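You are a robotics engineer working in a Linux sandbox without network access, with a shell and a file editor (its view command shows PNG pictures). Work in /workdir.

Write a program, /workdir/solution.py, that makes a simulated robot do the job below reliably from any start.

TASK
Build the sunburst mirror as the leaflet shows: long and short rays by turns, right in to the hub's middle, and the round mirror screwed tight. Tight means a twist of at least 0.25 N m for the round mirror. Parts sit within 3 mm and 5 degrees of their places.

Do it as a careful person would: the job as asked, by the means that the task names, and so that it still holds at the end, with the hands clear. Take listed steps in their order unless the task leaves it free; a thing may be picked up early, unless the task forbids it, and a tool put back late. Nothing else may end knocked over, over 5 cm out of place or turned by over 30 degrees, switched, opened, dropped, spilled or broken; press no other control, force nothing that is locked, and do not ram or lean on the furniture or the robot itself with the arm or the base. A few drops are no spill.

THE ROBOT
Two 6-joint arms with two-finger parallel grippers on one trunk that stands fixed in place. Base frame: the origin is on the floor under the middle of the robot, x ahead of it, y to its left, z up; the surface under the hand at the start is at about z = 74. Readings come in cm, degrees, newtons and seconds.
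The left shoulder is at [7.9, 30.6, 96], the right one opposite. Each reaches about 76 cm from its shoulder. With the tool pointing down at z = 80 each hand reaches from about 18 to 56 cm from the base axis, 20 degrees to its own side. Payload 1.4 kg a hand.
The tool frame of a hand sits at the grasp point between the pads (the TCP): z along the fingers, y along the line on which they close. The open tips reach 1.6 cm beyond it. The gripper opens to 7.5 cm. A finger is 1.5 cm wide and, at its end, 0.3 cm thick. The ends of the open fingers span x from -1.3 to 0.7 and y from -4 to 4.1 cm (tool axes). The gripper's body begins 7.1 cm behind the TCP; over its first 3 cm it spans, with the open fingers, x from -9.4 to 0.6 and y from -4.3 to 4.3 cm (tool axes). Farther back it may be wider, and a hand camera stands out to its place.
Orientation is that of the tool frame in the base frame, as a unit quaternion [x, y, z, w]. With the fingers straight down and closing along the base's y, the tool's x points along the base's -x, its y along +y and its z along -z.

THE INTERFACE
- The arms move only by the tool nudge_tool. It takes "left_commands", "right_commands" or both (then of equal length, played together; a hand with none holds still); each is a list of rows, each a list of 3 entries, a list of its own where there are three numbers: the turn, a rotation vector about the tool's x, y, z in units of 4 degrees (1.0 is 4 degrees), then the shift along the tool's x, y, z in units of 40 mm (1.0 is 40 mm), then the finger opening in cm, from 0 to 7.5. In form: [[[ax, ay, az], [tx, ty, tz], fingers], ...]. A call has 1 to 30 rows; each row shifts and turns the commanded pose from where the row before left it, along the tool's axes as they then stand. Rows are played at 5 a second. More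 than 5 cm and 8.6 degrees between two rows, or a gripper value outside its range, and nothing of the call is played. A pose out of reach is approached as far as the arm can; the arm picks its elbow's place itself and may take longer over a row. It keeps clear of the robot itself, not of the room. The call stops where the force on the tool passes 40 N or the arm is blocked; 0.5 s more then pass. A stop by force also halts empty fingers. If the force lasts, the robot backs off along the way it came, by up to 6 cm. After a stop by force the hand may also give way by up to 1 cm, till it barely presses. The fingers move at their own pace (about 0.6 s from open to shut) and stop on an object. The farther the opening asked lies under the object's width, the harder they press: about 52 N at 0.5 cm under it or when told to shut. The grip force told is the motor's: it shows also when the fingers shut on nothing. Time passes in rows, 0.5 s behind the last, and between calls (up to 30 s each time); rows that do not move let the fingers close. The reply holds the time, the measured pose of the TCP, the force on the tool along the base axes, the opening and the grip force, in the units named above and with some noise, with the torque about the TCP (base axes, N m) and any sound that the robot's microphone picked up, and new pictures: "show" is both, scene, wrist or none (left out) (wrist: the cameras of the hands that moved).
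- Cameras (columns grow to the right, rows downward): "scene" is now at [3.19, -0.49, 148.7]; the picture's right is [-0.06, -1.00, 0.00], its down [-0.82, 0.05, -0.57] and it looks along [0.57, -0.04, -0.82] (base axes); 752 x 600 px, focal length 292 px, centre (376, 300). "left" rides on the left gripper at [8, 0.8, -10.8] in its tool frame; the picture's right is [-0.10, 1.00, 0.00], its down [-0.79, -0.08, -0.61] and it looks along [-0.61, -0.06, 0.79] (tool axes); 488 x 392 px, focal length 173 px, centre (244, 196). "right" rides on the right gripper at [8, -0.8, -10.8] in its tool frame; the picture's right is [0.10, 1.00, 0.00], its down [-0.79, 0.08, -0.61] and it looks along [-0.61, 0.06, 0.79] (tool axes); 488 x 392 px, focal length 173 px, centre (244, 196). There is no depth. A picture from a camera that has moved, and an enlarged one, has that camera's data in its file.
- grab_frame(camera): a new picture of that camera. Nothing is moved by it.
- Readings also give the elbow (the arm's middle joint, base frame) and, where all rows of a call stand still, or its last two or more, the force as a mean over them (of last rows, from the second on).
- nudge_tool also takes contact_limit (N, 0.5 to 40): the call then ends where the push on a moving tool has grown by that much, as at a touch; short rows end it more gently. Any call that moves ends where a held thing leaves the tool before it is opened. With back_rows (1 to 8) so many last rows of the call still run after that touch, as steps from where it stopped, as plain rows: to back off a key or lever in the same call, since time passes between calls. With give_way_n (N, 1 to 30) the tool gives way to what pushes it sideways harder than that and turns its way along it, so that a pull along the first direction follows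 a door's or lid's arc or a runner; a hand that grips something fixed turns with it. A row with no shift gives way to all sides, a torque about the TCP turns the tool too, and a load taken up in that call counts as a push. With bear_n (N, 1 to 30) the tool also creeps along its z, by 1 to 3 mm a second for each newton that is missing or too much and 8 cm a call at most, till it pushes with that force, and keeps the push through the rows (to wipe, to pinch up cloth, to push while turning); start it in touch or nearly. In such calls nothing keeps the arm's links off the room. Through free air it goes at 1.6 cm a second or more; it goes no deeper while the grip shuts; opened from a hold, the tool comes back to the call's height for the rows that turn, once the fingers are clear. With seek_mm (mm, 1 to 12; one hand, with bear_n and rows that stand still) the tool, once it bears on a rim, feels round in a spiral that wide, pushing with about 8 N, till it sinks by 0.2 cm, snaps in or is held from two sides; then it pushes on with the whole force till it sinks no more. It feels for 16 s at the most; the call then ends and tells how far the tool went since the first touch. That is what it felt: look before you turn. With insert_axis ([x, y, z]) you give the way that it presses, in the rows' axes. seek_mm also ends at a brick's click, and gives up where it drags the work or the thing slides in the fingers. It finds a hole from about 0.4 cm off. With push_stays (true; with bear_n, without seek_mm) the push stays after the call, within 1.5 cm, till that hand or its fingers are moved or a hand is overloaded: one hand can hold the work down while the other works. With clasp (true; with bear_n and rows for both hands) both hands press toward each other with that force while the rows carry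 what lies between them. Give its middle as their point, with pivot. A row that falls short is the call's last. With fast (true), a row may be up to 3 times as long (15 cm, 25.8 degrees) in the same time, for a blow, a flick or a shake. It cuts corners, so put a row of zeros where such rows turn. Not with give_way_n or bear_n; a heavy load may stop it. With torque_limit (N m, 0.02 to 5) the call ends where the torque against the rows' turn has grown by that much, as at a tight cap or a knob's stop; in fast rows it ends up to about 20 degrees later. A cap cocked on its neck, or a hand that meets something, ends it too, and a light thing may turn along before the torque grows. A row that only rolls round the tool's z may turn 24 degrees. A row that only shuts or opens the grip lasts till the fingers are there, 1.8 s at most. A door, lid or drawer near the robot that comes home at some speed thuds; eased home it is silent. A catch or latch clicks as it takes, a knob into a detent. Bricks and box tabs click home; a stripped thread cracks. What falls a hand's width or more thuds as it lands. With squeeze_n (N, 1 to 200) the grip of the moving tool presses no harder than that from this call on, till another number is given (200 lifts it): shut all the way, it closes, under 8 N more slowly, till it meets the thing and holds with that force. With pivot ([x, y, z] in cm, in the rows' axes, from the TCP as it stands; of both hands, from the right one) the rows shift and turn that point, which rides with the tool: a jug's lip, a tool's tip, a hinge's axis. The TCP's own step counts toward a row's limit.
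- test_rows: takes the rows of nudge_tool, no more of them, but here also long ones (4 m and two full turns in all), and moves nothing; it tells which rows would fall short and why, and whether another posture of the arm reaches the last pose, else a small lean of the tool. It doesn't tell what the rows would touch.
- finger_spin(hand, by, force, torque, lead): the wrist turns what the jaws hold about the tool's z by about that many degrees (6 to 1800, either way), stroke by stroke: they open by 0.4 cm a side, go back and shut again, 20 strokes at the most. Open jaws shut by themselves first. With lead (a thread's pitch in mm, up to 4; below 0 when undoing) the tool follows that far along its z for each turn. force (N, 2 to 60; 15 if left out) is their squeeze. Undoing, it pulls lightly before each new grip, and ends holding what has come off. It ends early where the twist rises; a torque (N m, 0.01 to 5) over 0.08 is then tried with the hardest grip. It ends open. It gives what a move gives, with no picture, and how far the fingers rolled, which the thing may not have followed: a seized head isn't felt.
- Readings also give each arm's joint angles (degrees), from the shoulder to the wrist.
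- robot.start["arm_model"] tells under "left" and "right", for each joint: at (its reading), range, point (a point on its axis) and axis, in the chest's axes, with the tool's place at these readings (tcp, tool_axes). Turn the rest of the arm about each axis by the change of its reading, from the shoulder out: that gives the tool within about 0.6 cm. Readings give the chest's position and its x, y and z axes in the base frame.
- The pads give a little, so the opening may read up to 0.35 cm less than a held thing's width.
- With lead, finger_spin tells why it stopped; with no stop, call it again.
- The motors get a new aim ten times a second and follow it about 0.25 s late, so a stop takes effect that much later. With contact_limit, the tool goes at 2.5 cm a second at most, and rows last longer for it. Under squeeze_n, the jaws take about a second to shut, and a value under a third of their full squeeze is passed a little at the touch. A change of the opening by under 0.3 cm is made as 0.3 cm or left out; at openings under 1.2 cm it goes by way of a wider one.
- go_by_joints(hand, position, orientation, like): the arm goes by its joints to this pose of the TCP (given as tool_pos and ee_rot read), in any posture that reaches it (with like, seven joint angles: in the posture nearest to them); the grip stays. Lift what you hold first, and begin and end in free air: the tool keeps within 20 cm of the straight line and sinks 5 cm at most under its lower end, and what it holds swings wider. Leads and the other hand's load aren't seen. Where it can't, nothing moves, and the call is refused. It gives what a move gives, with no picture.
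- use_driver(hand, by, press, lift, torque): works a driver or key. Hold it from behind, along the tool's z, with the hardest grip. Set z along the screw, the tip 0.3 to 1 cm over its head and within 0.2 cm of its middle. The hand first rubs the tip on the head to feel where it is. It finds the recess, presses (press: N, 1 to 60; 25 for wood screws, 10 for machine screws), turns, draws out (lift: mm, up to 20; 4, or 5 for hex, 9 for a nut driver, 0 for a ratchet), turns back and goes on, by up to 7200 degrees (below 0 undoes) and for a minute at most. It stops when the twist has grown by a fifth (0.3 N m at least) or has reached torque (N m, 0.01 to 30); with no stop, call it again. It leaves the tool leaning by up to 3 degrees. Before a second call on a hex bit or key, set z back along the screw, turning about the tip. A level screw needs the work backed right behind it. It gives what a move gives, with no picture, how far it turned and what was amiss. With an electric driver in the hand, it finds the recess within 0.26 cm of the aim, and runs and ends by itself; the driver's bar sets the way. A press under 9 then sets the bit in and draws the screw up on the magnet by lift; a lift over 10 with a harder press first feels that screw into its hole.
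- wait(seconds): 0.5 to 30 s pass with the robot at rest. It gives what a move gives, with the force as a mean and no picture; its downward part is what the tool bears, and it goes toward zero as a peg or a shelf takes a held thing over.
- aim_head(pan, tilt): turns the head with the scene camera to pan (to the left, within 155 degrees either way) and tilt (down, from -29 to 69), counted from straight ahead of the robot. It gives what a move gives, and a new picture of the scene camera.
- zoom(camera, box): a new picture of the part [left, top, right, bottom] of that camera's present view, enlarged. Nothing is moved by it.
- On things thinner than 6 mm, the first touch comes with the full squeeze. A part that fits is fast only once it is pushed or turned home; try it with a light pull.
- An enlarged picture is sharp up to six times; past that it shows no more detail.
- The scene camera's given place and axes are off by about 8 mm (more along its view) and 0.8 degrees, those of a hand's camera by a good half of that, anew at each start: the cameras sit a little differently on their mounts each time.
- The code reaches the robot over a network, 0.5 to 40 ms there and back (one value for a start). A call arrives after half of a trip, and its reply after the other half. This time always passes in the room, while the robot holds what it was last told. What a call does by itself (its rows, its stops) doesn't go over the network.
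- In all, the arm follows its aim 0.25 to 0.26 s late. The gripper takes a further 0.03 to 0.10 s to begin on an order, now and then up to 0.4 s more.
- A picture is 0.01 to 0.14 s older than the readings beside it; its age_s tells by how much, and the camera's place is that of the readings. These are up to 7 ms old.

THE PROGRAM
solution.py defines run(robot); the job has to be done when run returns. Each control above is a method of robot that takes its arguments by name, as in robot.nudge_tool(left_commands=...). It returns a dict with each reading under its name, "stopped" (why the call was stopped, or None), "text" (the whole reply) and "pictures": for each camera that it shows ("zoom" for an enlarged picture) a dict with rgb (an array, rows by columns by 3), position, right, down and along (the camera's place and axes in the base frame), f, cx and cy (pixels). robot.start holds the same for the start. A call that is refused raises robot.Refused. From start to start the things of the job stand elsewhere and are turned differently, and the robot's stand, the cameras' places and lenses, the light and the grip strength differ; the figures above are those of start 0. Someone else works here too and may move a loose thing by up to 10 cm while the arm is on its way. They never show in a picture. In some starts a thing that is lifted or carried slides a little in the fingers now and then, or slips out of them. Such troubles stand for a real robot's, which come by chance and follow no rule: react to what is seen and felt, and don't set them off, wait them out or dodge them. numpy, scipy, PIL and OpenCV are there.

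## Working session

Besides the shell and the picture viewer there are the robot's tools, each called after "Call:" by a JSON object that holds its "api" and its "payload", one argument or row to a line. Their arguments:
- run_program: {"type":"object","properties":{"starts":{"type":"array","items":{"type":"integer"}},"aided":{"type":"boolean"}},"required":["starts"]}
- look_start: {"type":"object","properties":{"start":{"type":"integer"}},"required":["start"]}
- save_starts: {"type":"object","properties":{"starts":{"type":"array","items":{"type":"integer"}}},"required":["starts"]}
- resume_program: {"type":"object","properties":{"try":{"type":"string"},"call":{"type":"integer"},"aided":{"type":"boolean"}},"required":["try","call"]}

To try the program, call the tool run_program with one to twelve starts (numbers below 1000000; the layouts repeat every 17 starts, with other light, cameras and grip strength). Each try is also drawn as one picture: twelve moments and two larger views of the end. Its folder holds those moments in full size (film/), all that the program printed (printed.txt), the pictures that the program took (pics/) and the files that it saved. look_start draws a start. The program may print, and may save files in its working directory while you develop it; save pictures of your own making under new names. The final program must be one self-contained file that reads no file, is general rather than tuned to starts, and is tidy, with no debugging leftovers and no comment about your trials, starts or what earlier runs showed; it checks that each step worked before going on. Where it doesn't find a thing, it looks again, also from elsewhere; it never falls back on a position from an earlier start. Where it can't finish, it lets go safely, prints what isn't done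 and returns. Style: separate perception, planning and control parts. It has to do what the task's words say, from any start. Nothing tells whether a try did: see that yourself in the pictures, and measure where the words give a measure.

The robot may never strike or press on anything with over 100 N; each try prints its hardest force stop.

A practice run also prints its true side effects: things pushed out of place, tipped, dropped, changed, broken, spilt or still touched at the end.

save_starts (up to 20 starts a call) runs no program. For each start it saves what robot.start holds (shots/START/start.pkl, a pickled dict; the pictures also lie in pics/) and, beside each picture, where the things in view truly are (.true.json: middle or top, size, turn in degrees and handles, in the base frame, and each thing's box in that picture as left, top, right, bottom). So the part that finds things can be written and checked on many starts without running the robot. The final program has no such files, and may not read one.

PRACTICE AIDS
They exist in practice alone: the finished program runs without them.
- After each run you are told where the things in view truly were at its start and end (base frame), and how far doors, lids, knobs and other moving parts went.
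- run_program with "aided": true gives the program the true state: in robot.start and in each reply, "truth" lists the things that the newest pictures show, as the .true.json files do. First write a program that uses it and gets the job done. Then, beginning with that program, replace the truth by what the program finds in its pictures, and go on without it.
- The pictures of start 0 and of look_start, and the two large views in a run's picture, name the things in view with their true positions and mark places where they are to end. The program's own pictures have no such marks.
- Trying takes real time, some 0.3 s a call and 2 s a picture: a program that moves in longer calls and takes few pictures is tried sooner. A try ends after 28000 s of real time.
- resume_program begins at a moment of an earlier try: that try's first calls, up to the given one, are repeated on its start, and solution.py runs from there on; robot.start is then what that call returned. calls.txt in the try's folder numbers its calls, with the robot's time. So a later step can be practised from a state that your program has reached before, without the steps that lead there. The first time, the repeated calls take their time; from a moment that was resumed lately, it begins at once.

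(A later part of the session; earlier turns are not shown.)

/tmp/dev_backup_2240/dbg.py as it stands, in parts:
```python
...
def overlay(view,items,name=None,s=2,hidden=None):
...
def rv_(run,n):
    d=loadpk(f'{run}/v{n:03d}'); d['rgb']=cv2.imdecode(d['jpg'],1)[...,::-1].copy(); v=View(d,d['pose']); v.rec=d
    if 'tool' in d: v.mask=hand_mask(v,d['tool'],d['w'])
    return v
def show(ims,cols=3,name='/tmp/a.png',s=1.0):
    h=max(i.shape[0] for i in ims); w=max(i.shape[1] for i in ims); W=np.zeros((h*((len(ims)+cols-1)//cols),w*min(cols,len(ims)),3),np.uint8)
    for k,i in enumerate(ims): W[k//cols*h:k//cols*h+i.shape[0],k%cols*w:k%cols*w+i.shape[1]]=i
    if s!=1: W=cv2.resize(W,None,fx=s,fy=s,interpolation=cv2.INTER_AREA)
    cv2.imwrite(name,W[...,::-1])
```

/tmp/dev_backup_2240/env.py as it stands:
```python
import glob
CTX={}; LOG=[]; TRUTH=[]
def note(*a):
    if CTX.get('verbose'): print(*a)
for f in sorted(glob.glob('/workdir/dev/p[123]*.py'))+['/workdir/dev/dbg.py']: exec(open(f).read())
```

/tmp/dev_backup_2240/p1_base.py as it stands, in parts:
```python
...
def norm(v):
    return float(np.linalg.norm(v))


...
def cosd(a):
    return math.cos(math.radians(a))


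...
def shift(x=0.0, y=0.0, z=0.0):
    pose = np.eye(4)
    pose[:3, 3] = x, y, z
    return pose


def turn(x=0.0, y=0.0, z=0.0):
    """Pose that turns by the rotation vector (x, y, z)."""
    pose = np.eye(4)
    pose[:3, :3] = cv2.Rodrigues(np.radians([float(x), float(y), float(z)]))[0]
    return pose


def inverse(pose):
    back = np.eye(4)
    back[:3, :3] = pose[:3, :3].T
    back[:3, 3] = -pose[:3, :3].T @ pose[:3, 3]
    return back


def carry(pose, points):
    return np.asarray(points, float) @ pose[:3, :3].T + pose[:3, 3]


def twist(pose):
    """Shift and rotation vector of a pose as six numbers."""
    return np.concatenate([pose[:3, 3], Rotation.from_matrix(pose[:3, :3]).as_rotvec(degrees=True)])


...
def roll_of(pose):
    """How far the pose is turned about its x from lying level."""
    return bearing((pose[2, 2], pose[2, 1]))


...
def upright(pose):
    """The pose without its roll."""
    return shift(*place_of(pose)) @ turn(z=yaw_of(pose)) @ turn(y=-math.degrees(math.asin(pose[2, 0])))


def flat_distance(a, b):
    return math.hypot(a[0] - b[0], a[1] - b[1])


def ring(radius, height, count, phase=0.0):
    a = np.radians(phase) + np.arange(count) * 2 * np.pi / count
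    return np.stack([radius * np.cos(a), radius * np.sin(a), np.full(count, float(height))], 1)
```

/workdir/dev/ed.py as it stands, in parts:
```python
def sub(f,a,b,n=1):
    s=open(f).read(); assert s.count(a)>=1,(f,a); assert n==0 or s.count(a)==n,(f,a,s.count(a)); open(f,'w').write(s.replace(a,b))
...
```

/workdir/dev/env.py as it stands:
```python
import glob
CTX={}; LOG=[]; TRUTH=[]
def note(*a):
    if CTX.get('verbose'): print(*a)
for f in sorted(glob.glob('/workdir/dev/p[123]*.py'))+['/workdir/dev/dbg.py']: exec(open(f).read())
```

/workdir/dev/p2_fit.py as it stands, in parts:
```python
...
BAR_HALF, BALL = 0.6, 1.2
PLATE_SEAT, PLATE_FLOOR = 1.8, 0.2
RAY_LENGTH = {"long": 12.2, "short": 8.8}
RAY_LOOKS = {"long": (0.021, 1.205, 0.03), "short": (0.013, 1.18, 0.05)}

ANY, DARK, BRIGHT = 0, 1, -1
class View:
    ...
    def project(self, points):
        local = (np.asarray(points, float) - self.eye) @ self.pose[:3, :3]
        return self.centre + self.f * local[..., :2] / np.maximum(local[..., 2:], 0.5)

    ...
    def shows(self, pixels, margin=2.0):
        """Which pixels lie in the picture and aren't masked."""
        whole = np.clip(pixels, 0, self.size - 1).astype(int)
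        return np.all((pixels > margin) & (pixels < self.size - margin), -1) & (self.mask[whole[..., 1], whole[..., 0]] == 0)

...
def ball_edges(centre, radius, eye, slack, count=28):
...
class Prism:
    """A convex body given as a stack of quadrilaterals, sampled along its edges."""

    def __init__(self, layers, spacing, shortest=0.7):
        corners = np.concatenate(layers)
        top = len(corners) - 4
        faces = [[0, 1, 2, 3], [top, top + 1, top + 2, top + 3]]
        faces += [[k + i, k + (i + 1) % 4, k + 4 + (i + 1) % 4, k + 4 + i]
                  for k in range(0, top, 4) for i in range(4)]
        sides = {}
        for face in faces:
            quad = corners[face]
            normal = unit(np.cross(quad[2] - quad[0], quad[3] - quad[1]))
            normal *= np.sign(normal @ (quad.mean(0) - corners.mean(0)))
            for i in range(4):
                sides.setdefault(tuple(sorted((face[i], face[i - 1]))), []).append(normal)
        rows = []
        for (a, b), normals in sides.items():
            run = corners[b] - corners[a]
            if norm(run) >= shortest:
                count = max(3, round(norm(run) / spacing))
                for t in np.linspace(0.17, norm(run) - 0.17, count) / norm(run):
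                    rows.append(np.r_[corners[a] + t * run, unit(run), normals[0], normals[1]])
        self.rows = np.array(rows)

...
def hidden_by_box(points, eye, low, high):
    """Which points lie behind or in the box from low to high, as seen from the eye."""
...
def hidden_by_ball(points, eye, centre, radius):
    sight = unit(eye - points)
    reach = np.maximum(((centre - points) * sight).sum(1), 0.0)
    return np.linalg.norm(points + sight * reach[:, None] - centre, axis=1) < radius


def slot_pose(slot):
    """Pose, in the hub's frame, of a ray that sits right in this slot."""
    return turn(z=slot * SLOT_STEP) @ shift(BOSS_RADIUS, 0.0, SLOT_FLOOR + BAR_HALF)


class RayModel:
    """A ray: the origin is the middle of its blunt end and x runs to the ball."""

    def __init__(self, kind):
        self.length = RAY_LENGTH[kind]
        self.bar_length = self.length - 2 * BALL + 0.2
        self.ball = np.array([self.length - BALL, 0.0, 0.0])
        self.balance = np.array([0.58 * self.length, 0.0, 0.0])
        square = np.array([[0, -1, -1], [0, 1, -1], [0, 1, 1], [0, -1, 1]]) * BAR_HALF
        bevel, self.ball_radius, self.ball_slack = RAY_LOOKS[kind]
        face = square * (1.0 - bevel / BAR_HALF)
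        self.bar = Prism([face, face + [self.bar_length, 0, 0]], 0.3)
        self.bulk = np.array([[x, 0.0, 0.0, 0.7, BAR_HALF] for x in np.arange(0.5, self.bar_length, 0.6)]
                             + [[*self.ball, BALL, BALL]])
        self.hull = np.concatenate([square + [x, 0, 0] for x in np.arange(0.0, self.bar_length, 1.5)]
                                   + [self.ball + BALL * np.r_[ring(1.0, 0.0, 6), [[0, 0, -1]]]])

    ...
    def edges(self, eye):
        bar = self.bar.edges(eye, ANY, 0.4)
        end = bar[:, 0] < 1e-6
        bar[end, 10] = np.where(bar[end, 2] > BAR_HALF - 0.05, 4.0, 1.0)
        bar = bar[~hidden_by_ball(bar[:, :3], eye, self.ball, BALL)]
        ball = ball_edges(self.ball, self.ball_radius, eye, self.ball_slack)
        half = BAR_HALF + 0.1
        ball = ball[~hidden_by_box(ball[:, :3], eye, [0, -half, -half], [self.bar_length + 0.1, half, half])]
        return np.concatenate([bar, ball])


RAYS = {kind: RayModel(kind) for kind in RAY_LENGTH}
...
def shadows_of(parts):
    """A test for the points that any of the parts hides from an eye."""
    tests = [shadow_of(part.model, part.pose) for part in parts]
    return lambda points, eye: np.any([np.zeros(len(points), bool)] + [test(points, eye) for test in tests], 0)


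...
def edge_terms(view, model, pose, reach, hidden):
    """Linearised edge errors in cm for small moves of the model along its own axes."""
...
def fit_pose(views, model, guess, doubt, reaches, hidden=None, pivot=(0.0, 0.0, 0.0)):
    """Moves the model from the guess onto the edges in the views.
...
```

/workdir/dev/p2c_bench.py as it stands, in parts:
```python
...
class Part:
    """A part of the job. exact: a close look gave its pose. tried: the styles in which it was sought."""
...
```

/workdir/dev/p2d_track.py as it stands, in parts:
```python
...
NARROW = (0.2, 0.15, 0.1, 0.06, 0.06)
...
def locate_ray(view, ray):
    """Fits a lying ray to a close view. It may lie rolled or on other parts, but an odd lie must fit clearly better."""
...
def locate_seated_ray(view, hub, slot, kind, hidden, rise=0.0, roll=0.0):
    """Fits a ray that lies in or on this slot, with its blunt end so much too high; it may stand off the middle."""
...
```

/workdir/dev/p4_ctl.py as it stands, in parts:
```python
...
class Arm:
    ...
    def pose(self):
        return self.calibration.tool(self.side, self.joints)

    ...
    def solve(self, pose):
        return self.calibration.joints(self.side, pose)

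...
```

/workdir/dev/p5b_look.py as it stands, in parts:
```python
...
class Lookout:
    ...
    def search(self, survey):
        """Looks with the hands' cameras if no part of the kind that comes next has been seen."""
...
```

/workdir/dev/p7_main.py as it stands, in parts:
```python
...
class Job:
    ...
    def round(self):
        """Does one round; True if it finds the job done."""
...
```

View /tmp/a.png

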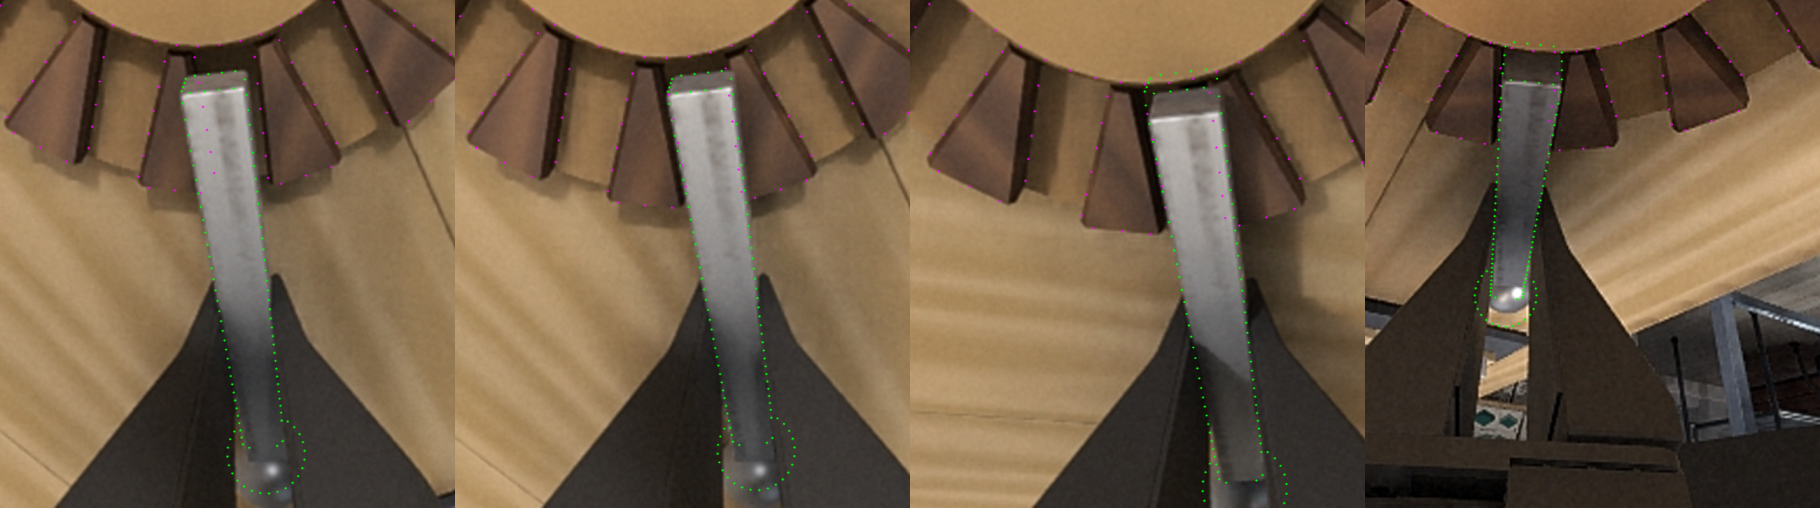

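```bash
cd /workdir/dev; grep -n "def upright" -A12 p2c_bench.py; grep -n "def lying" -A16 p2*.py; cat > t52.py <<'E'
exec(open('/workdir/dev/env.py').read())
import re,os
rows=[]
for d in sorted(glob.glob('/workdir/runs/037_*')):
    run=os.path.basename(d)
    for l in open(d+'/notes.txt'):
        if '   see [' in l and 'true tilt' in l:
            n=int(re.search(r' v(\d+)',l)[1]); v=rv_(run,n); kind=v.rec['kind']; g=v.rec['guess']
            f=locate_ray(v,Part(kind,g)); piv=(RAYS[kind].length/2,0,0); m=carry(f.pose,piv)
            t=min([t for t in v.rec['truth'] if t['name'].startswith(kind)],key=lambda t:flat_distance(t['centre'],m))
            gp=-math.degrees(math.asin(g[2,0])); fp=-math.degrees(math.asin(f.pose[2,0]))
            g2=upright(f.pose)@shift(*piv)@turn(y=gp-fp)@inverse(shift(*piv))@turn(x=roll_of(f.pose))
            f2=fit_pose([v],RAYS[kind],g2,[.5,.5,.4,2,.2,2],(0.3,)+NARROW,None,piv); m2=carry(f2.pose,piv)
            print(run[4:],n,kind[0],v.rec['side'][0],'el %.0f'%v.rec['q'][2],t['centre'][2],t['tilt'],'gp %.1f fp %.1f dz %.2f s %.2f | dz %.2f s %.2f sp %.2f'%(gp,fp,m[2]-t['centre'][2],f.support,m2[2]-t['centre'][2],f2.support,f2.spread[2]))
E
python t52.py
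```

```text
p2c_bench.py:37:def lying(kind, middle, yaw, floor):
p2c_bench.py-38-    """The pose in which a ray with this middle and yaw comes to rest on the floor."""
p2c_bench.py-39-    model = RAYS[kind]
p2c_bench.py-40-    blunt, along = middle - heading(yaw) * model.length / 2, model.bulk[:, 0]
p2c_bench.py-41-    least = lookup(floor, blunt + np.outer(along, heading(yaw))) + model.bulk[:, 4]
p2c_bench.py-42-    pitches = np.arange(-0.3, 0.3, 0.005)
p2c_bench.py-43-    heights = (least - np.outer(pitches, along)).max(1)
p2c_bench.py-44-    best = np.argmin(heights + pitches * model.balance[0])
p2c_bench.py-45-    return shift(*blunt[:2], heights[best]) @ turn(z=yaw) @ turn(y=-math.degrees(pitches[best]))
p2c_bench.py-46-
p2c_bench.py-47-
p2c_bench.py-48-def resting(model, middle, floor):
p2c_bench.py-49-    """The pose in which a round part with this middle comes to rest on the floor."""
p2c_bench.py-50-    spread = np.concatenate([ring(share * model.radius, 0.0, 16) for share in (0.2, 0.4, 0.6, 0.8, 0.95)])
p2c_bench.py-51-    pitches = np.concatenate([ring(size, 0.0, 24) for size in np.arange(0.0, 0.3, 0.02)])
p2c_bench.py-52-    heights = (lookup(floor, middle + spread) - pitches @ spread.T).max(1)
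p2c_bench.py-53-    x, y, _ = np.degrees(pitches[heights.argmin()])
start14 30 s l el 101 75.0 5 gp -4.9 fp -4.8 dz 0.07 s 0.94 | dz -0.06 s 0.94 sp 0.09
start14 67 l l el 47 76.0 0 gp -0.0 fp 0.0 dz 0.06 s 0.97 | dz 0.06 s 0.97 sp 0.05
start14 74 l l el 70 76.0 0 gp -0.0 fp 0.1 dz 0.06 s 0.96 | dz 0.05 s 0.96 sp 0.05
start14 80 l l el 100 76.0 0 gp -0.0 fp 0.1 dz 0.08 s 0.97 | dz 0.06 s 0.97 sp 0.05
start14 87 l l el 112 76.0 0 gp -0.0 fp -0.0 dz 0.12 s 0.96 | dz 0.12 s 0.96 sp 0.05
start14 95 l l el 49 76.0 0 gp -0.0 fp -0.1 dz 0.12 s 0.96 | dz 0.13 s 0.97 sp 0.05
start14 105 l l el 113 76.0 0 gp -6.6 fp -5.5 dz 0.58 s 0.89 | dz 0.68 s 0.84 sp 0.04
start14 119 l l el 95 76.0 0 gp -0.0 fp 0.1 dz -0.04 s 0.89 | dz -0.03 s 0.94 sp 0.04
start14 126 l l el 76 74.9 3 gp -3.2 fp -2.7 dz 0.21 s 0.98 | dz 0.27 s 0.98 sp 0.04
start14 137 s l el 90 75.0 5 gp -4.9 fp -5.4 dz -0.16 s 0.83 | dz -0.16 s 0.86 sp 0.06
start14 143 s r el 63 76.0 0 gp -0.0 fp 1.0 dz -0.19 s 0.89 | dz -0.30 s 0.86 sp 0.07
start14 148 s l el 42 76.0 0 gp -0.0 fp 0.2 dz -0.01 s 0.88 | dz -0.01 s 0.86 sp 0.07
start14 155 s l el 42 76.0 0 gp -0.0 fp -0.2 dz -0.12 s 0.89 | dz -0.11 s 0.88 sp 0.07
start14 161 s r el 81 76.0 0 gp -0.0 fp -0.1 dz -0.19 s 0.85 | dz -0.29 s 0.87 sp 0.09
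start14 170 s r el 66 76.0 0 gp -0.0 fp 0.3 dz -0.05 s 0.87 | dz -0.02 s 0.87 sp 0.07
start14 177 s l el 97 75.0 5 gp -4.9 fp -5.2 dz 0.12 s 0.90 | dz 0.08 s 0.91 sp 0.07
start14 185 s r el 55 75.0 5 gp -4.9 fp -5.6 dz -0.37 s 0.93 | dz -0.38 s 0.90 sp 0.06
start14 186 s r el 107 75.1 45 gp -4.9 fp -3.8 dz -0.41 s 0.88 | dz -0.49 s 0.85 sp 0.07
start14 187 s r el 85 75.1 45 gp -3.8 fp -2.8 dz -0.34 s 0.87 | dz -0.45 s 0.86 sp 0.07
start14 188 s r el 127 75.1 45 gp -2.8 fp -1.6 dz -0.62 s 0.85 | dz -0.67 s 0.83 sp 0.05
start14 194 s r el 81 75.1 45 gp -1.6 fp -2.8 dz -0.31 s 0.88 | dz -0.44 s 0.84 sp 0.07
start14 195 s r el 126 75.1 45 gp -2.8 fp -4.0 dz -0.40 s 0.90 | dz -0.58 s 0.84 sp 0.05
start14 196 s r el 68 75.1 45 gp -4.0 fp -3.0 dz -0.23 s 0.85 | dz -0.29 s 0.85 sp 0.05
start14 202 s r el 127 75.1 45 gp -3.0 fp -4.0 dz -0.46 s 0.89 | dz -0.60 s 0.85 sp 0.04
start14 203 s r el 69 75.1 45 gp -4.0 fp -3.1 dz -0.24 s 0.88 | dz -0.27 s 0.91 sp 0.05
start14 204 s r el 127 75.1 45 gp -3.1 fp -3.9 dz -0.46 s 0.88 | dz -0.58 s 0.83 sp 0.04
start14 210 s r el 70 75.1 45 gp -3.9 fp -2.8 dz -0.33 s 0.84 | dz -0.46 s 0.86 sp 0.07
start14 211 s r el 126 75.1 45 gp -2.8 fp -2.3 dz -0.32 s 0.84 | dz -0.36 s 0.83 sp 0.04
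start14 212 s r el 69 75.1 45 gp -2.3 fp -1.7 dz -0.35 s 0.87 | dz -0.43 s 0.86 sp 0.07
start14 218 s r el 128 75.1 45 gp -1.7 fp -3.6 dz -0.42 s 0.85 | dz -0.59 s 0.90 sp 0.04
start14 219 s r el 70 75.1 45 gp -3.6 fp -3.0 dz -0.19 s 0.85 | dz -0.20 s 0.87 sp 0.05
start14 220 s r el 127 75.1 45 gp -3.0 fp -3.8 dz -0.43 s 0.86 | dz -0.51 s 0.80 sp 0.04
start14 226 s r el 74 75.1 45 gp -3.8 fp -3.1 dz -0.38 s 0.84 | dz -0.46 s 0.85 sp 0.09
start14 227 s r el 126 75.1 45 gp -3.1 fp -3.7 dz -0.21 s 0.84 | dz -0.24 s 0.85 sp 0.03
start14 240 s r el 107 75.0 90 gp -4.9 fp -4.5 dz -0.27 s 0.89 | dz -0.20 s 0.89 sp 0.09
start4 61 l l el 101 76.0 0 gp -0.0 fp -0.4 dz -0.03 s 0.98 | dz 0.02 s 0.98 sp 0.05
start4 68 l l el 134 76.0 0 gp -0.0 fp 0.3 dz 0.13 s 1.00 | dz 0.11 s 1.00 sp 0.05
start4 75 l l el 125 76.0 0 gp -0.0 fp 0.1 dz 0.13 s 0.99 | dz 0.12 s 1.00 sp 0.04
start4 83 l l el 143 76.0 0 gp -0.0 fp 0.4 dz 0.15 s 1.00 | dz 0.10 s 1.00 sp 0.04
start4 93 l l el 117 76.0 0 gp -0.0 fp 0.1 dz 0.04 s 0.93 | dz 0.05 s 0.93 sp 0.04
start4 101 l l el 58 74.9 3 gp -3.2 fp -2.6 dz 0.21 s 1.00 | dz 0.28 s 0.99 sp 0.04
start4 107 l l el 141 76.0 0 gp -0.0 fp -1.0 dz -0.52 s 0.84 | dz -0.38 s 0.86 sp 0.07
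start4 119 s l el 58 76.0 0 gp -0.0 fp -0.8 dz -0.12 s 0.89 | dz -0.08 s 0.89 sp 0.07
start4 124 s l el 46 76.0 0 gp -0.0 fp -0.5 dz -0.13 s 0.91 | dz -0.09 s 0.89 sp 0.07
start4 130 s r el 105 76.0 0 gp -0.0 fp -0.5 dz -0.24 s 0.84 | dz -0.34 s 0.84 sp 0.08
start4 136 s r el 134 76.0 0 gp -0.0 fp -0.5 dz -0.12 s 0.78 | dz -0.25 s 0.77 sp 0.09
start4 142 s r el 51 75.0 5 gp -4.9 fp -4.7 dz -0.08 s 0.87 | dz -0.05 s 0.87 sp 0.07
start4 161 s r el 104 75.0 5 gp -4.9 fp -5.2 dz -0.23 s 0.90 | dz -0.27 s 0.91 sp 0.09
start4 167 s r el 95 76.0 0 gp -0.0 fp -1.1 dz -0.16 s 0.94 | dz -0.19 s 0.89 sp 0.06
start4 173 s r el 134 76.0 0 gp -0.0 fp -0.4 dz -0.34 s 0.87 | dz -0.32 s 0.88 sp 0.06
start4 179 s r el 128 76.0 0 gp -0.4 fp -0.4 dz -0.21 s 0.89 | dz -0.20 s 0.89 sp 0.05
start4 185 s r el 132 76.0 0 gp -0.4 fp -0.8 dz -0.15 s 0.89 | dz -0.15 s 0.89 sp 0.05
start4 186 s r el 102 75.0 5 gp -4.9 fp -3.9 dz -0.16 s 0.92 | dz -0.26 s 0.89 sp 0.06
start4 212 l r el 75 75.7 9 gp -0.0 fp 7.2 dz -0.10 s 0.80 | dz -0.39 s 0.70 sp 0.05
start4 213 l r el 86 75.7 9 gp 7.2 fp 6.9 dz -0.04 s 0.98 | dz -0.07 s 0.99 sp 0.05
start6 61 l l el 102 76.0 0 gp -0.0 fp -1.0 dz -0.19 s 0.96 | dz -0.07 s 0.98 sp 0.05
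start6 77 l l el 106 75.5 22 gp -0.0 fp -0.9 dz -1.07 s 0.75 | dz -1.24 s 0.76 sp 0.10
start6 93 l r el 52 75.4 35 gp -0.0 fp 2.0 dz -0.23 s 0.80 | dz -0.15 s 0.75 sp 0.05
start6 94 l r el 68 75.4 35 gp 2.0 fp 2.2 dz -0.05 s 0.88 | dz -0.03 s 0.90 sp 0.04
start6 101 l l el 114 76.0 0 gp -0.0 fp -1.6 dz -0.25 s 0.94 | dz 0.01 s 0.83 sp 0.05
start6 109 l l el 144 76.0 0 gp -0.0 fp 0.3 dz 0.16 s 0.96 | dz 0.12 s 0.95 sp 0.05
start6 118 l l el 138 76.0 0 gp -0.0 fp -0.3 dz 0.04 s 0.97 | dz 0.11 s 0.97 sp 0.05
start6 124 l l el 126 76.0 0 gp -0.0 fp -0.0 dz 0.07 s 0.93 | dz 0.08 s 0.94 sp 0.05
start6 133 l l el 72 76.0 0 gp -0.0 fp -0.3 dz -0.10 s 0.98 | dz -0.05 s 0.98 sp 0.05
start6 140 l l el 89 76.0 0 gp -0.0 fp 0.1 dz -0.10 s 0.94 | dz -0.09 s 0.95 sp 0.04
start6 152 s r el 81 76.0 0 gp -0.0 fp 0.7 dz -0.33 s 0.91 | dz -0.40 s 0.89 sp 0.05
start6 157 s r el 99 75.8 5 gp -4.9 fp -4.4 dz -0.15 s 0.89 | dz -0.14 s 0.85 sp 0.08
start6 162 s l el 42 76.0 0 gp -0.0 fp 1.3 dz -0.16 s 0.86 | dz -0.33 s 0.81 sp 0.07
start6 167 s l el 54 76.0 0 gp -0.0 fp -1.0 dz -0.06 s 0.89 | dz -0.08 s 0.85 sp 0.07
start6 172 s r el 100 76.0 0 gp -0.0 fp -0.1 dz -0.08 s 0.87 | dz -0.10 s 0.89 sp 0.06
start6 191 s r el 110 75.8 5 gp -4.9 fp -5.2 dz -0.17 s 0.92 | dz -0.18 s 0.94 sp 0.06
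start6 197 s r el 111 76.0 0 gp -0.0 fp 0.1 dz -0.02 s 0.86 | dz -0.00 s 0.89 sp 0.07
start6 204 s r el 37 75.0 5 gp -4.9 fp -4.5 dz -0.32 s 0.88 | dz -0.33 s 0.86 sp 0.04
start6 210 s r el 56 75.1 45 gp -4.9 fp -3.9 dz -0.49 s 0.83 | dz -0.51 s 0.84 sp 0.04
start6 211 s r el 80 75.1 45 gp -3.9 fp -3.9 dz -0.33 s 0.83 | dz -0.38 s 0.90 sp 0.05
start6 212 s r el 103 75.8 5 gp -4.9 fp -4.4 dz -0.31 s 0.90 | dz -0.29 s 0.82 sp 0.07
start6 242 s l el 72 75.0 5 gp -4.9 fp -5.2 dz -0.37 s 0.83 | dz -0.36 s 0.86 sp 0.06
start6 249 s r el 120 75.8 5 gp -4.9 fp -5.3 dz -0.41 s 0.86 | dz -0.45 s 0.85 sp 0.07
start7 61 l l el 82 76.0 0 gp -0.0 fp 0.2 dz -0.11 s 1.00 | dz -0.14 s 1.00 sp 0.05
start7 70 l l el 66 76.0 0 gp -0.0 fp -0.3 dz -0.16 s 1.00 | dz -0.12 s 1.00 sp 0.04
start7 76 l l el 84 76.0 0 gp -0.0 fp -0.1 dz -0.08 s 0.93 | dz -0.10 s 0.93 sp 0.04
start7 86 l l el 96 76.0 0 gp -0.0 fp 0.0 dz -0.10 s 0.92 | dz -0.10 s 0.92 sp 0.04
start7 92 l l el 106 76.0 0 gp -0.0 fp 0.1 dz -0.11 s 0.92 | dz -0.11 s 0.91 sp 0.04
start7 100 l r el 53 76.0 0 gp -0.0 fp -0.5 dz 0.25 s 0.99 | dz 0.34 s 0.97 sp 0.06
start7 108 l r el 49 76.0 0 gp -0.0 fp 0.8 dz 0.53 s 0.94 | dz 0.64 s 0.82 sp 0.07
start7 127 s r el 126 76.0 0 gp -0.0 fp 0.9 dz -0.27 s 0.87 | dz -0.35 s 0.88 sp 0.06
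start7 134 s r el 116 76.0 0 gp -0.0 fp 0.6 dz -0.17 s 0.87 | dz -0.23 s 0.86 sp 0.06
start7 143 s r el 89 76.0 0 gp -0.0 fp 0.6 dz -0.32 s 0.86 | dz -0.41 s 0.85 sp 0.07
start7 149 s r el 105 76.0 0 gp -0.0 fp 0.0 dz -0.14 s 0.87 | dz -0.15 s 0.86 sp 0.06
start7 156 s r el 123 75.8 5 gp -4.9 fp -5.1 dz -0.14 s 0.87 | dz -0.18 s 0.87 sp 0.08
start7 164 s r el 125 76.0 1 gp -16.6 fp -9.0 dz 0.47 s 0.92 | dz 0.24 s 0.69 sp 0.13
start7 165 s r el 132 76.0 1 gp -9.0 fp -8.5 dz 0.55 s 0.86 | dz 0.59 s 0.84 sp 0.08
start7 184 s r el 123 75.8 5 gp -4.9 fp -5.5 dz -0.32 s 0.86 | dz -0.44 s 0.90 sp 0.07
start7 191 s r el 149 75.7 46 gp 8.6 fp 8.7 dz -0.14 s 0.86 | dz -0.13 s 0.87 sp 0.04
start7 192 s r el 130 75.7 46 gp 8.7 fp 8.9 dz -0.16 s 0.81 | dz -0.13 s 0.82 sp 0.06
start7 198 s r el 55 75.0 5 gp -4.9 fp -3.9 dz -0.45 s 0.93 | dz -0.51 s 0.92 sp 0.05
start7 204 s r el 44 75.0 5 gp -3.9 fp -4.1 dz -0.34 s 0.85 | dz -0.32 s 0.85 sp 0.06
```

```bash
cd /workdir/dev; cat > t53.py <<'E'
exec(open('/workdir/dev/env.py').read())
ims=[]
for run,n in (('037_start7',127),('037_start7',198),('037_start6',152),('037_start14',186),('037_start4',173),('037_start4',142)):
    v=rv_(run,n); f=locate_ray(v,Part('short',v.rec['guess']))
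    c=v.project(carry(f.pose,[4.4,0,0])); im=overlay(v,[(RAYS['short'],f.pose)],s=3)
    P=v.project(carry(f.pose,RAYS['short'].hull))*3; lo=np.maximum(P.min(0)-40,0).astype(int); hi=(P.max(0)+40).astype(int)
    ims.append(im[lo[1]:hi[1],lo[0]:hi[0]])
show(ims,6,s=1)
E
python t53.py
```

```text
(no output)
```

View /tmp/a.png

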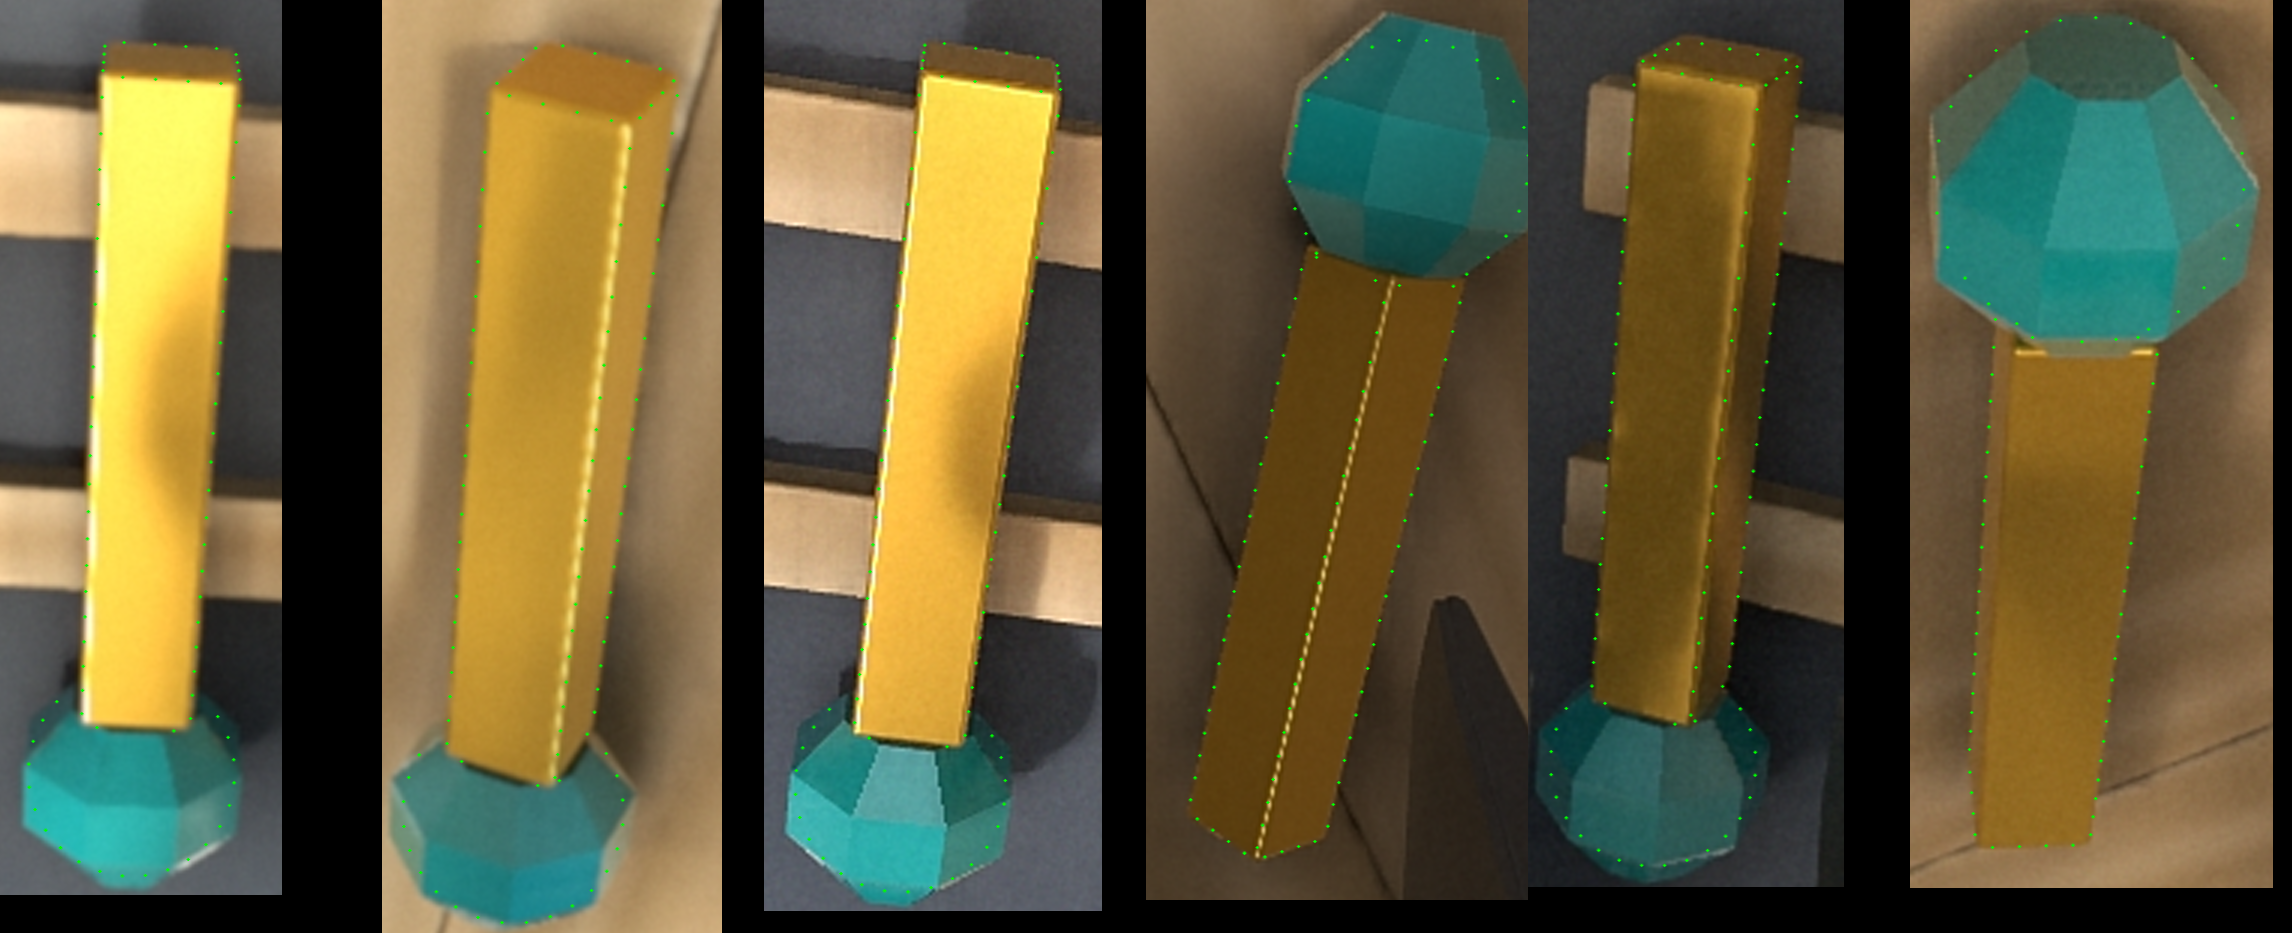

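```bash
cd /workdir/dev; cat ed.py; grep -n "RAY_LOOKS\|ball_radius\|ball_slack\|bar_length\|\.bar\b" p*.py | grep -v "^p2_fit"; python - <<'E'
from ed import *
f='p2_fit.py'
sub(f,'''    """A convex body given as a stack of quadrilaterals, sampled along its edges."""

    def __init__(self, layers, spacing, shortest=0.7):
        corners = np.concatenate(layers)
        top = len(corners) - 4
        faces = [[0, 1, 2, 3], [top, top + 1, top + 2, top + 3]]
        faces += [[k + i, k + (i + 1) % 4, k + 4 + (i + 1) % 4, k + 4 + i]
                  for k in range(0, top, 4) for i in range(4)]
''','''    """A convex body given as a stack of polygons, sampled along its edges."""

    def __init__(self, layers, spacing, shortest=0.7, fewest=3):
        corners, n = np.concatenate(layers), len(layers[0])
        top = len(corners) - n
        faces = [list(range(n)), list(range(top, top + n))]
        faces += [[k + i, k + (i + 1) % n, k + n + (i + 1) % n, k + n + i] for k in range(0, top, n) for i in range(n)]
''')
sub(f,"for i in range(4):\n                sides","for i in range(len(face)):\n                sides")
sub(f,"count = max(3, round(","count = max(fewest, round(")
E
cat > t54.py <<'E'
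exec(open('/workdir/dev/env.py').read())
import re,os
from scipy.optimize import minimize
class Gem(RayModel):
    def __init__(s,p,crease=0.4):
        RayModel.__init__(s,'short'); a0,x1,A,x2,a1,x3,bev=p; s.crease=crease
        sq=np.array([[0,-1,-1],[0,1,-1],[0,1,1],[0,-1,1]])*(0.6-bev)
        s.bar=Prism([sq,sq+[6.4,0,0]],0.3)
        s.gem=Prism([ring(a/cosd(22.5),x,8,22.5)[:,[2,0,1]] for x,a in ((6.4,a0),(x1,A),(x2,A),(x3,a1))],0.3,0.3,2)
    def edges(s,eye):
        bar=s.bar.edges(eye,ANY,0.4); end=bar[:,0]<1e-6
        bar[end,10]=np.where(bar[end,2]>BAR_HALF-0.05,4.0,1.0)
        bar=bar[~hidden_by_ball(bar[:,:3],eye,s.ball,1.3)]
        g=s.gem.edges(eye,ANY,s.crease); g=g[~hidden_by_box(g[:,:3],eye,[0,-.7,-.7],[6.45,.7,.7])]
        return np.concatenate([bar,g])
D=[]
for d in sorted(glob.glob('/workdir/runs/037_*')):
    run=os.path.basename(d)
    for l in open(d+'/notes.txt'):
        if '   see [' in l and 'true tilt' in l:
            n=int(re.search(r' v(\d+)',l)[1]); v=rv_(run,n); kind=v.rec['kind']
            if kind!='short' or (run=='037_start14' and 195<n<228): continue
            f=locate_ray(v,Part(kind,v.rec['guess'])); m=carry(f.pose,[4.4,0,0])
            t=min([t for t in v.rec['truth'] if t['name'].startswith(kind)],key=lambda t:flat_distance(t['centre'],m))
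            D.append([v,f.pose,t])
piv=(4.4,0,0)
def ev(p,refit=True,reach=0.12):
    M=Gem(p); out=[]
    for d in D:
        f=fit_pose([d[0]],M,d[1],[.5,.5,.5,3,2,2],(0.2,0.15,0.1,0.06),None,piv); 
        if refit: d[1]=f.pose
        out.append((f.support,carry(f.pose,piv)[2]-d[2]['centre'][2]))
    return np.array(out)
p=np.array([.55,7.2,1.2,8.0,.6,8.8,.013])
for it in range(7):
    o=ev(p); print(p.round(3).tolist(),'sup %.3f dz %.2f sd %.2f'%(o[:,0].mean(),np.median(o[:,1]),o[:,1].std()))
    # Gauss-Newton on the dims with the poses eliminated
    H=np.zeros((7,7)); b=np.zeros(7); M=Gem(p); Ms=[Gem(p+0.002*e) for e in np.eye(7)]
    for v,pose,t in D:
        eye=carry(inverse(pose),v.eye); T=M.edges(eye); keep=v.shows(v.project(carry(pose,T[:,:3])),4.0)
        slope,err,clear,noise,w=edge_terms(v,M,pose,0.15 if it<3 else 0.08,None); T=T[keep]; J=[]
        for m in Ms:
            T2=m.edges(eye); k=np.linalg.norm(T[:,None,:3]-T2[None,:,:3],axis=2).argmin(1); dd=(T2[k,:3]-T[:,:3]); dd[np.linalg.norm(dd,axis=1)>0.01]=0
            J.append((dd*slope[:,:3]).sum(1)/0.002)
        J=np.array(J).T; g=clear*w/(1+(err/(0.08 if it<3 else 0.04))**2)**2/noise**2
        A=slope.T@(slope*g[:,None])+np.eye(6)*1e-2; B=slope.T@(J*g[:,None])
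        H+=J.T@(J*g[:,None])-B.T@np.linalg.solve(A,B); b+=J.T@(g*err)-B.T@np.linalg.solve(A,slope.T@(g*err))
    H+=np.diag([10,10,10,10,10,1e9,10]); p=p+np.linalg.solve(H,b)
ims=[]
for v,pose,t in D[::8]:
    im=overlay(v,[(Gem(p),pose)],s=3); P=v.project(carry(pose,RAYS['short'].hull))*3; lo=np.maximum(P.min(0)-50,0).astype(int); hi=(P.max(0)+50).astype(int); ims.append(im[lo[1]:hi[1],lo[0]:hi[0]])
show(ims,6,s=0.7)
E
python t54.py
```

```text
def sub(f,a,b,n=1):
    s=open(f).read(); assert s.count(a)>=1,(f,a); assert n==0 or s.count(a)==n,(f,a,s.count(a)); open(f,'w').write(s.replace(a,b))
def span(f,a,b,new):
    s=open(f).read(); i=s.index(a); j=s.index(b,i) if b else len(s); open(f,'w').write(s[:i]+new+s[j:])
[0.55, 7.2, 1.2, 8.0, 0.6, 8.8, 0.013] sup 0.902 dz -0.22 sd 0.15
[0.534, 7.181, 1.201, 7.987, 0.559, 8.8, 0.014] sup 0.910 dz -0.19 sd 0.13
[0.529, 7.178, 1.202, 7.983, 0.549, 8.8, 0.015] sup 0.911 dz -0.19 sd 0.13
[0.53, 7.174, 1.202, 7.98, 0.545, 8.8, 0.015] sup 0.912 dz -0.19 sd 0.13
[0.529, 7.184, 1.204, 7.99, 0.553, 8.8, 0.014] sup 0.911 dz -0.20 sd 0.13
[0.529, 7.189, 1.205, 7.995, 0.556, 8.8, 0.014] sup 0.911 dz -0.21 sd 0.13
[0.529, 7.19, 1.206, 7.997, 0.557, 8.8, 0.013] sup 0.910 dz -0.21 sd 0.13
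```

View /tmp/a.png

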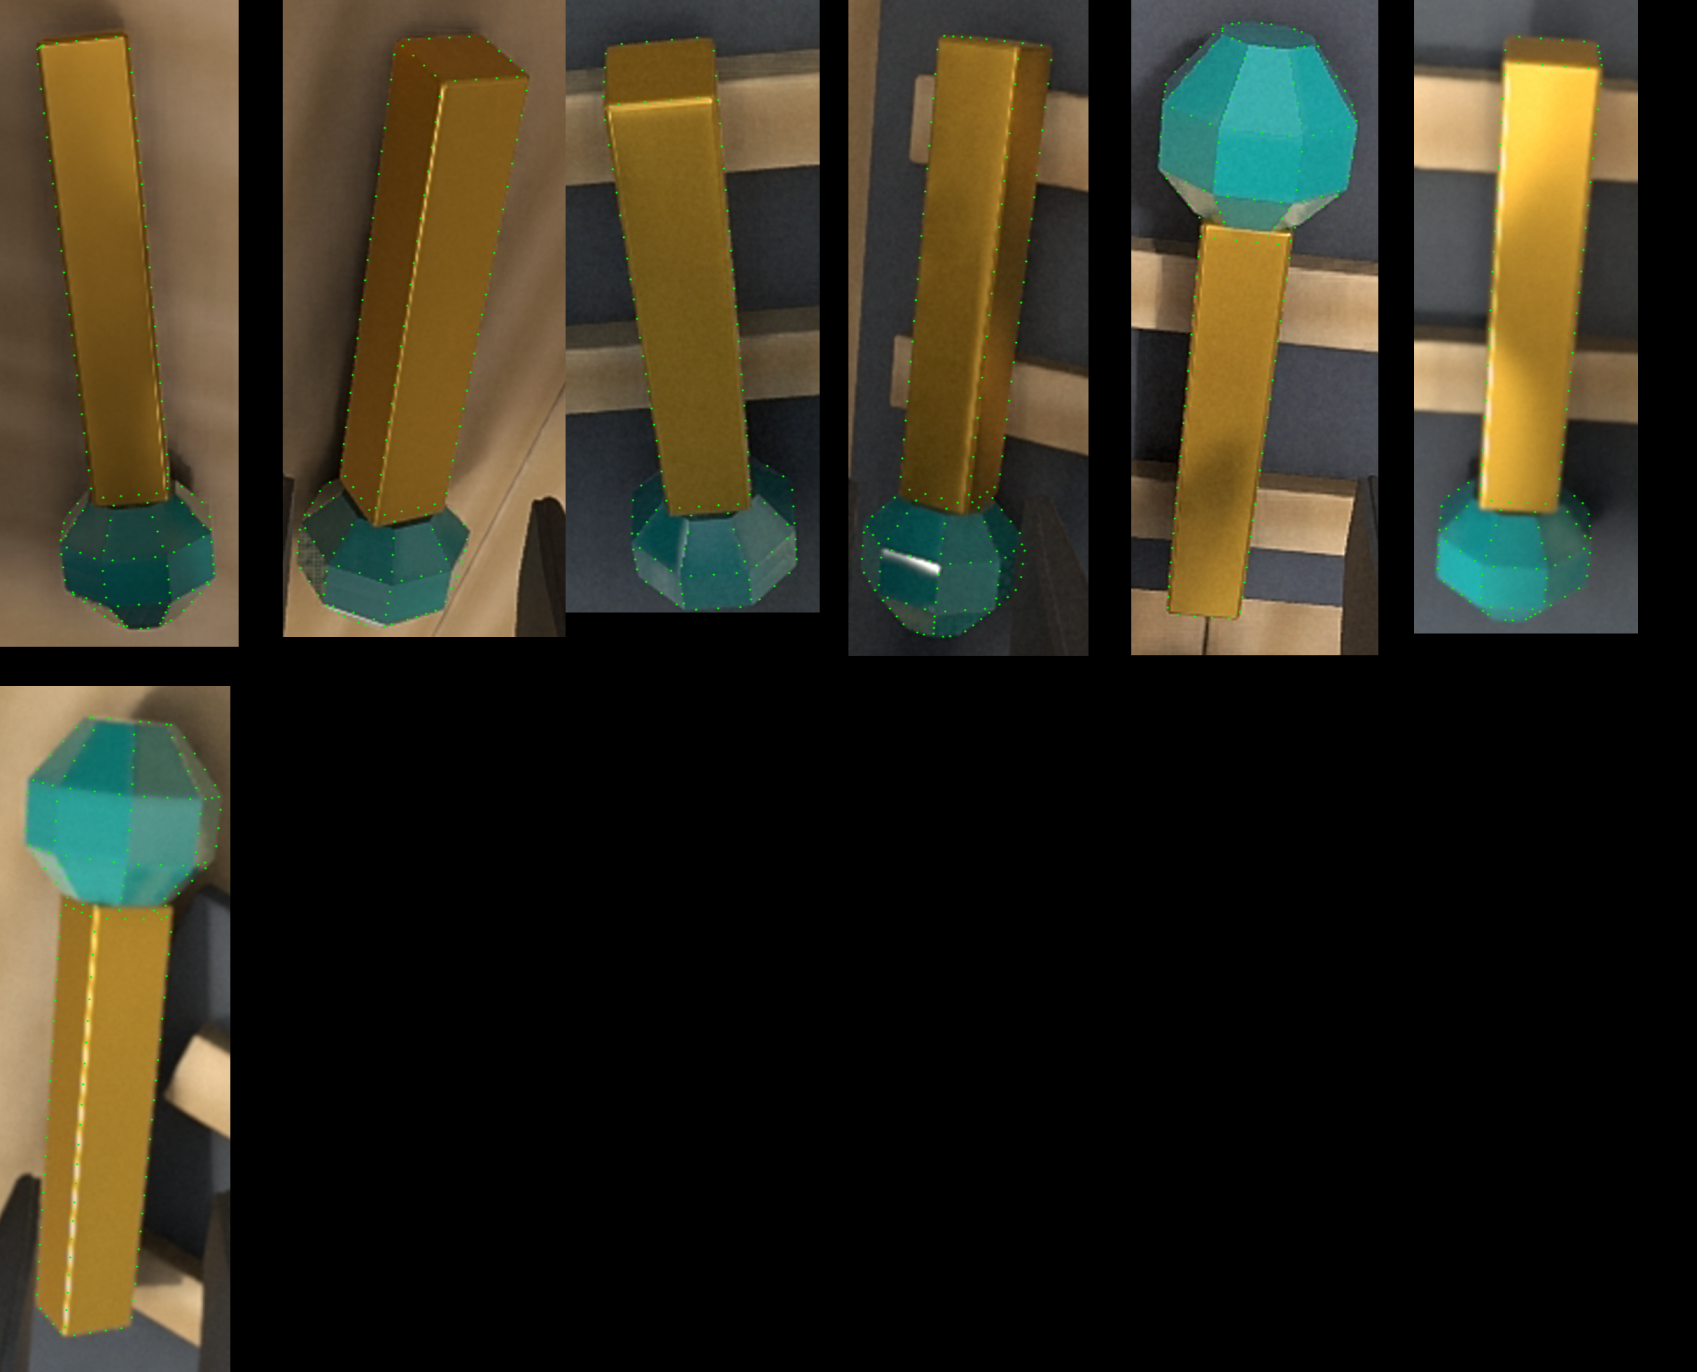

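```bash
cd /workdir/dev; cp p2_fit.py /tmp/p2_fit_old.py; python - <<'E'
from ed import *
f='p2_fit.py'
sub(f,'''RAY_LOOKS = {"long": (0.021, 1.205, 0.03), "short": (0.013, 1.18, 0.05)}
''','''BEVELS = {"long": 0.021, "short": 0.013}
GEM = ((-1.2, 0.54), (-0.4, 1.2), (0.4, 1.2), (1.2, 0.54))
''')
sub(f,'''        bevel, self.ball_radius, self.ball_slack = RAY_LOOKS[kind]
        face = square * (1.0 - bevel / BAR_HALF)
        self.bar = Prism([face, face + [self.bar_length, 0, 0]], 0.3)
''','''        face = square * (1.0 - BEVELS[kind] / BAR_HALF)
        self.bar = Prism([face, face + [self.bar_length, 0, 0]], 0.3)
        facets = [self.ball + ring(half / cosd(22.5), x, 8, 22.5)[:, [2, 0, 1]] for x, half in GEM]
        self.gem = Prism(facets, 0.3, 0.3, 2) if kind == "short" else None
''')
sub(f,"ball = ball_edges(self.ball, self.ball_radius, eye, self.ball_slack)","ball = self.gem.edges(eye, ANY) if self.gem else ball_edges(self.ball, BALL, eye, 0.03)")
sub(f,'"""A ray: the origin is the middle of its blunt end and x runs to the ball."""','"""A ray: the origin is the middle of its blunt end and x runs to the ball, which is a gem on a short one."""')
E
python seatset.py; cat > t55.py <<'E'
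import sys
exec(open('/workdir/dev/env.py').read())
if sys.argv[1]=='old': exec(open('/tmp/p2_fit_old.py').read())
S=pickle.load(open('/tmp/seats37.pkl','rb')); R=[]
for s in S:
    if not (s['tr']['centre'][2]==75.2 and s['tr']['tilt']%90==0): continue
    if sys.argv[1]=='old' and s['kind']=='long': continue
    v=rv_(s['run'],s['n']); hid=shadows_of([Part('plate',s['hub']@shift(z=PLATE_SEAT))]*s['cover'])
    f=locate_seated_ray(v,s['hub'],0,s['kind'],hid); off=twist(inverse(s['hub']@slot_pose(0))@f.pose)
    rival = max(locate_seated_ray(v, s['hub'], 0, s['kind'], hid, *lie).support for lie in ((0.95, 0.0), (0.25, 45.0)))
    R.append([s['kind']=='long',s['cover'],f.support,rival,off[0]-s['gap'],f.count])
R=np.array(R)
for k in (0,1):
  for c in (0,1):
    G=R[(R[:,0]==k)&(R[:,1]==c)]
    if len(G):
        ok=G[:,2]>np.maximum(0.62,G[:,3]+0.03); print(sys.argv[1],'long' if k else 'short','cover',c,len(G),'ok %.2f'%ok.mean(),'sup',np.percentile(G[:,2],[5,50]),'rival',np.percentile(G[:,3],[50,95]),'err',np.percentile(G[ok,4],[0,5,50,95,100]),'bad',G[ok&(abs(G[:,4])>0.25)][:,[2,4]].ravel())
E
python t55.py old; python t55.py new
```

```text
415
old short cover 0 106 ok 0.97 sup [0.77 0.93] rival [0.68 0.79] err [-0.06 -0.05  0.01  0.09  0.12] bad []
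old short cover 1 94 ok 1.00 sup [0.67 0.91] rival [0.55 0.65] err [-0.16 -0.09  0.05  0.2   0.46] bad [0.76 0.27 0.84 0.29 0.84 0.46]
new short cover 0 106 ok 0.93 sup [0.64 0.83] rival [0.61 0.75] err [-0.06 -0.04  0.01  0.09  0.12] bad []
new short cover 1 94 ok 0.83 sup [0.55 0.78] rival [0.51 0.61] err [-0.25 -0.15  0.02  0.15  0.53] bad [0.84 0.27 0.8  0.53]
new long cover 0 112 ok 0.95 sup [0.71 0.94] rival [0.73 0.91] err [-0.65 -0.11 -0.    0.07  0.1 ] bad [ 0.84 -0.52  0.63 -0.65]
new long cover 1 93 ok 0.98 sup [0.65 0.9 ] rival [0.64 0.74] err [-0.58 -0.13  0.03  0.25  0.72] bad [ 0.9   0.44  0.86  0.26  0.64  0.72  0.81  0.38  0.78 -0.58  0.9   0.29]
```

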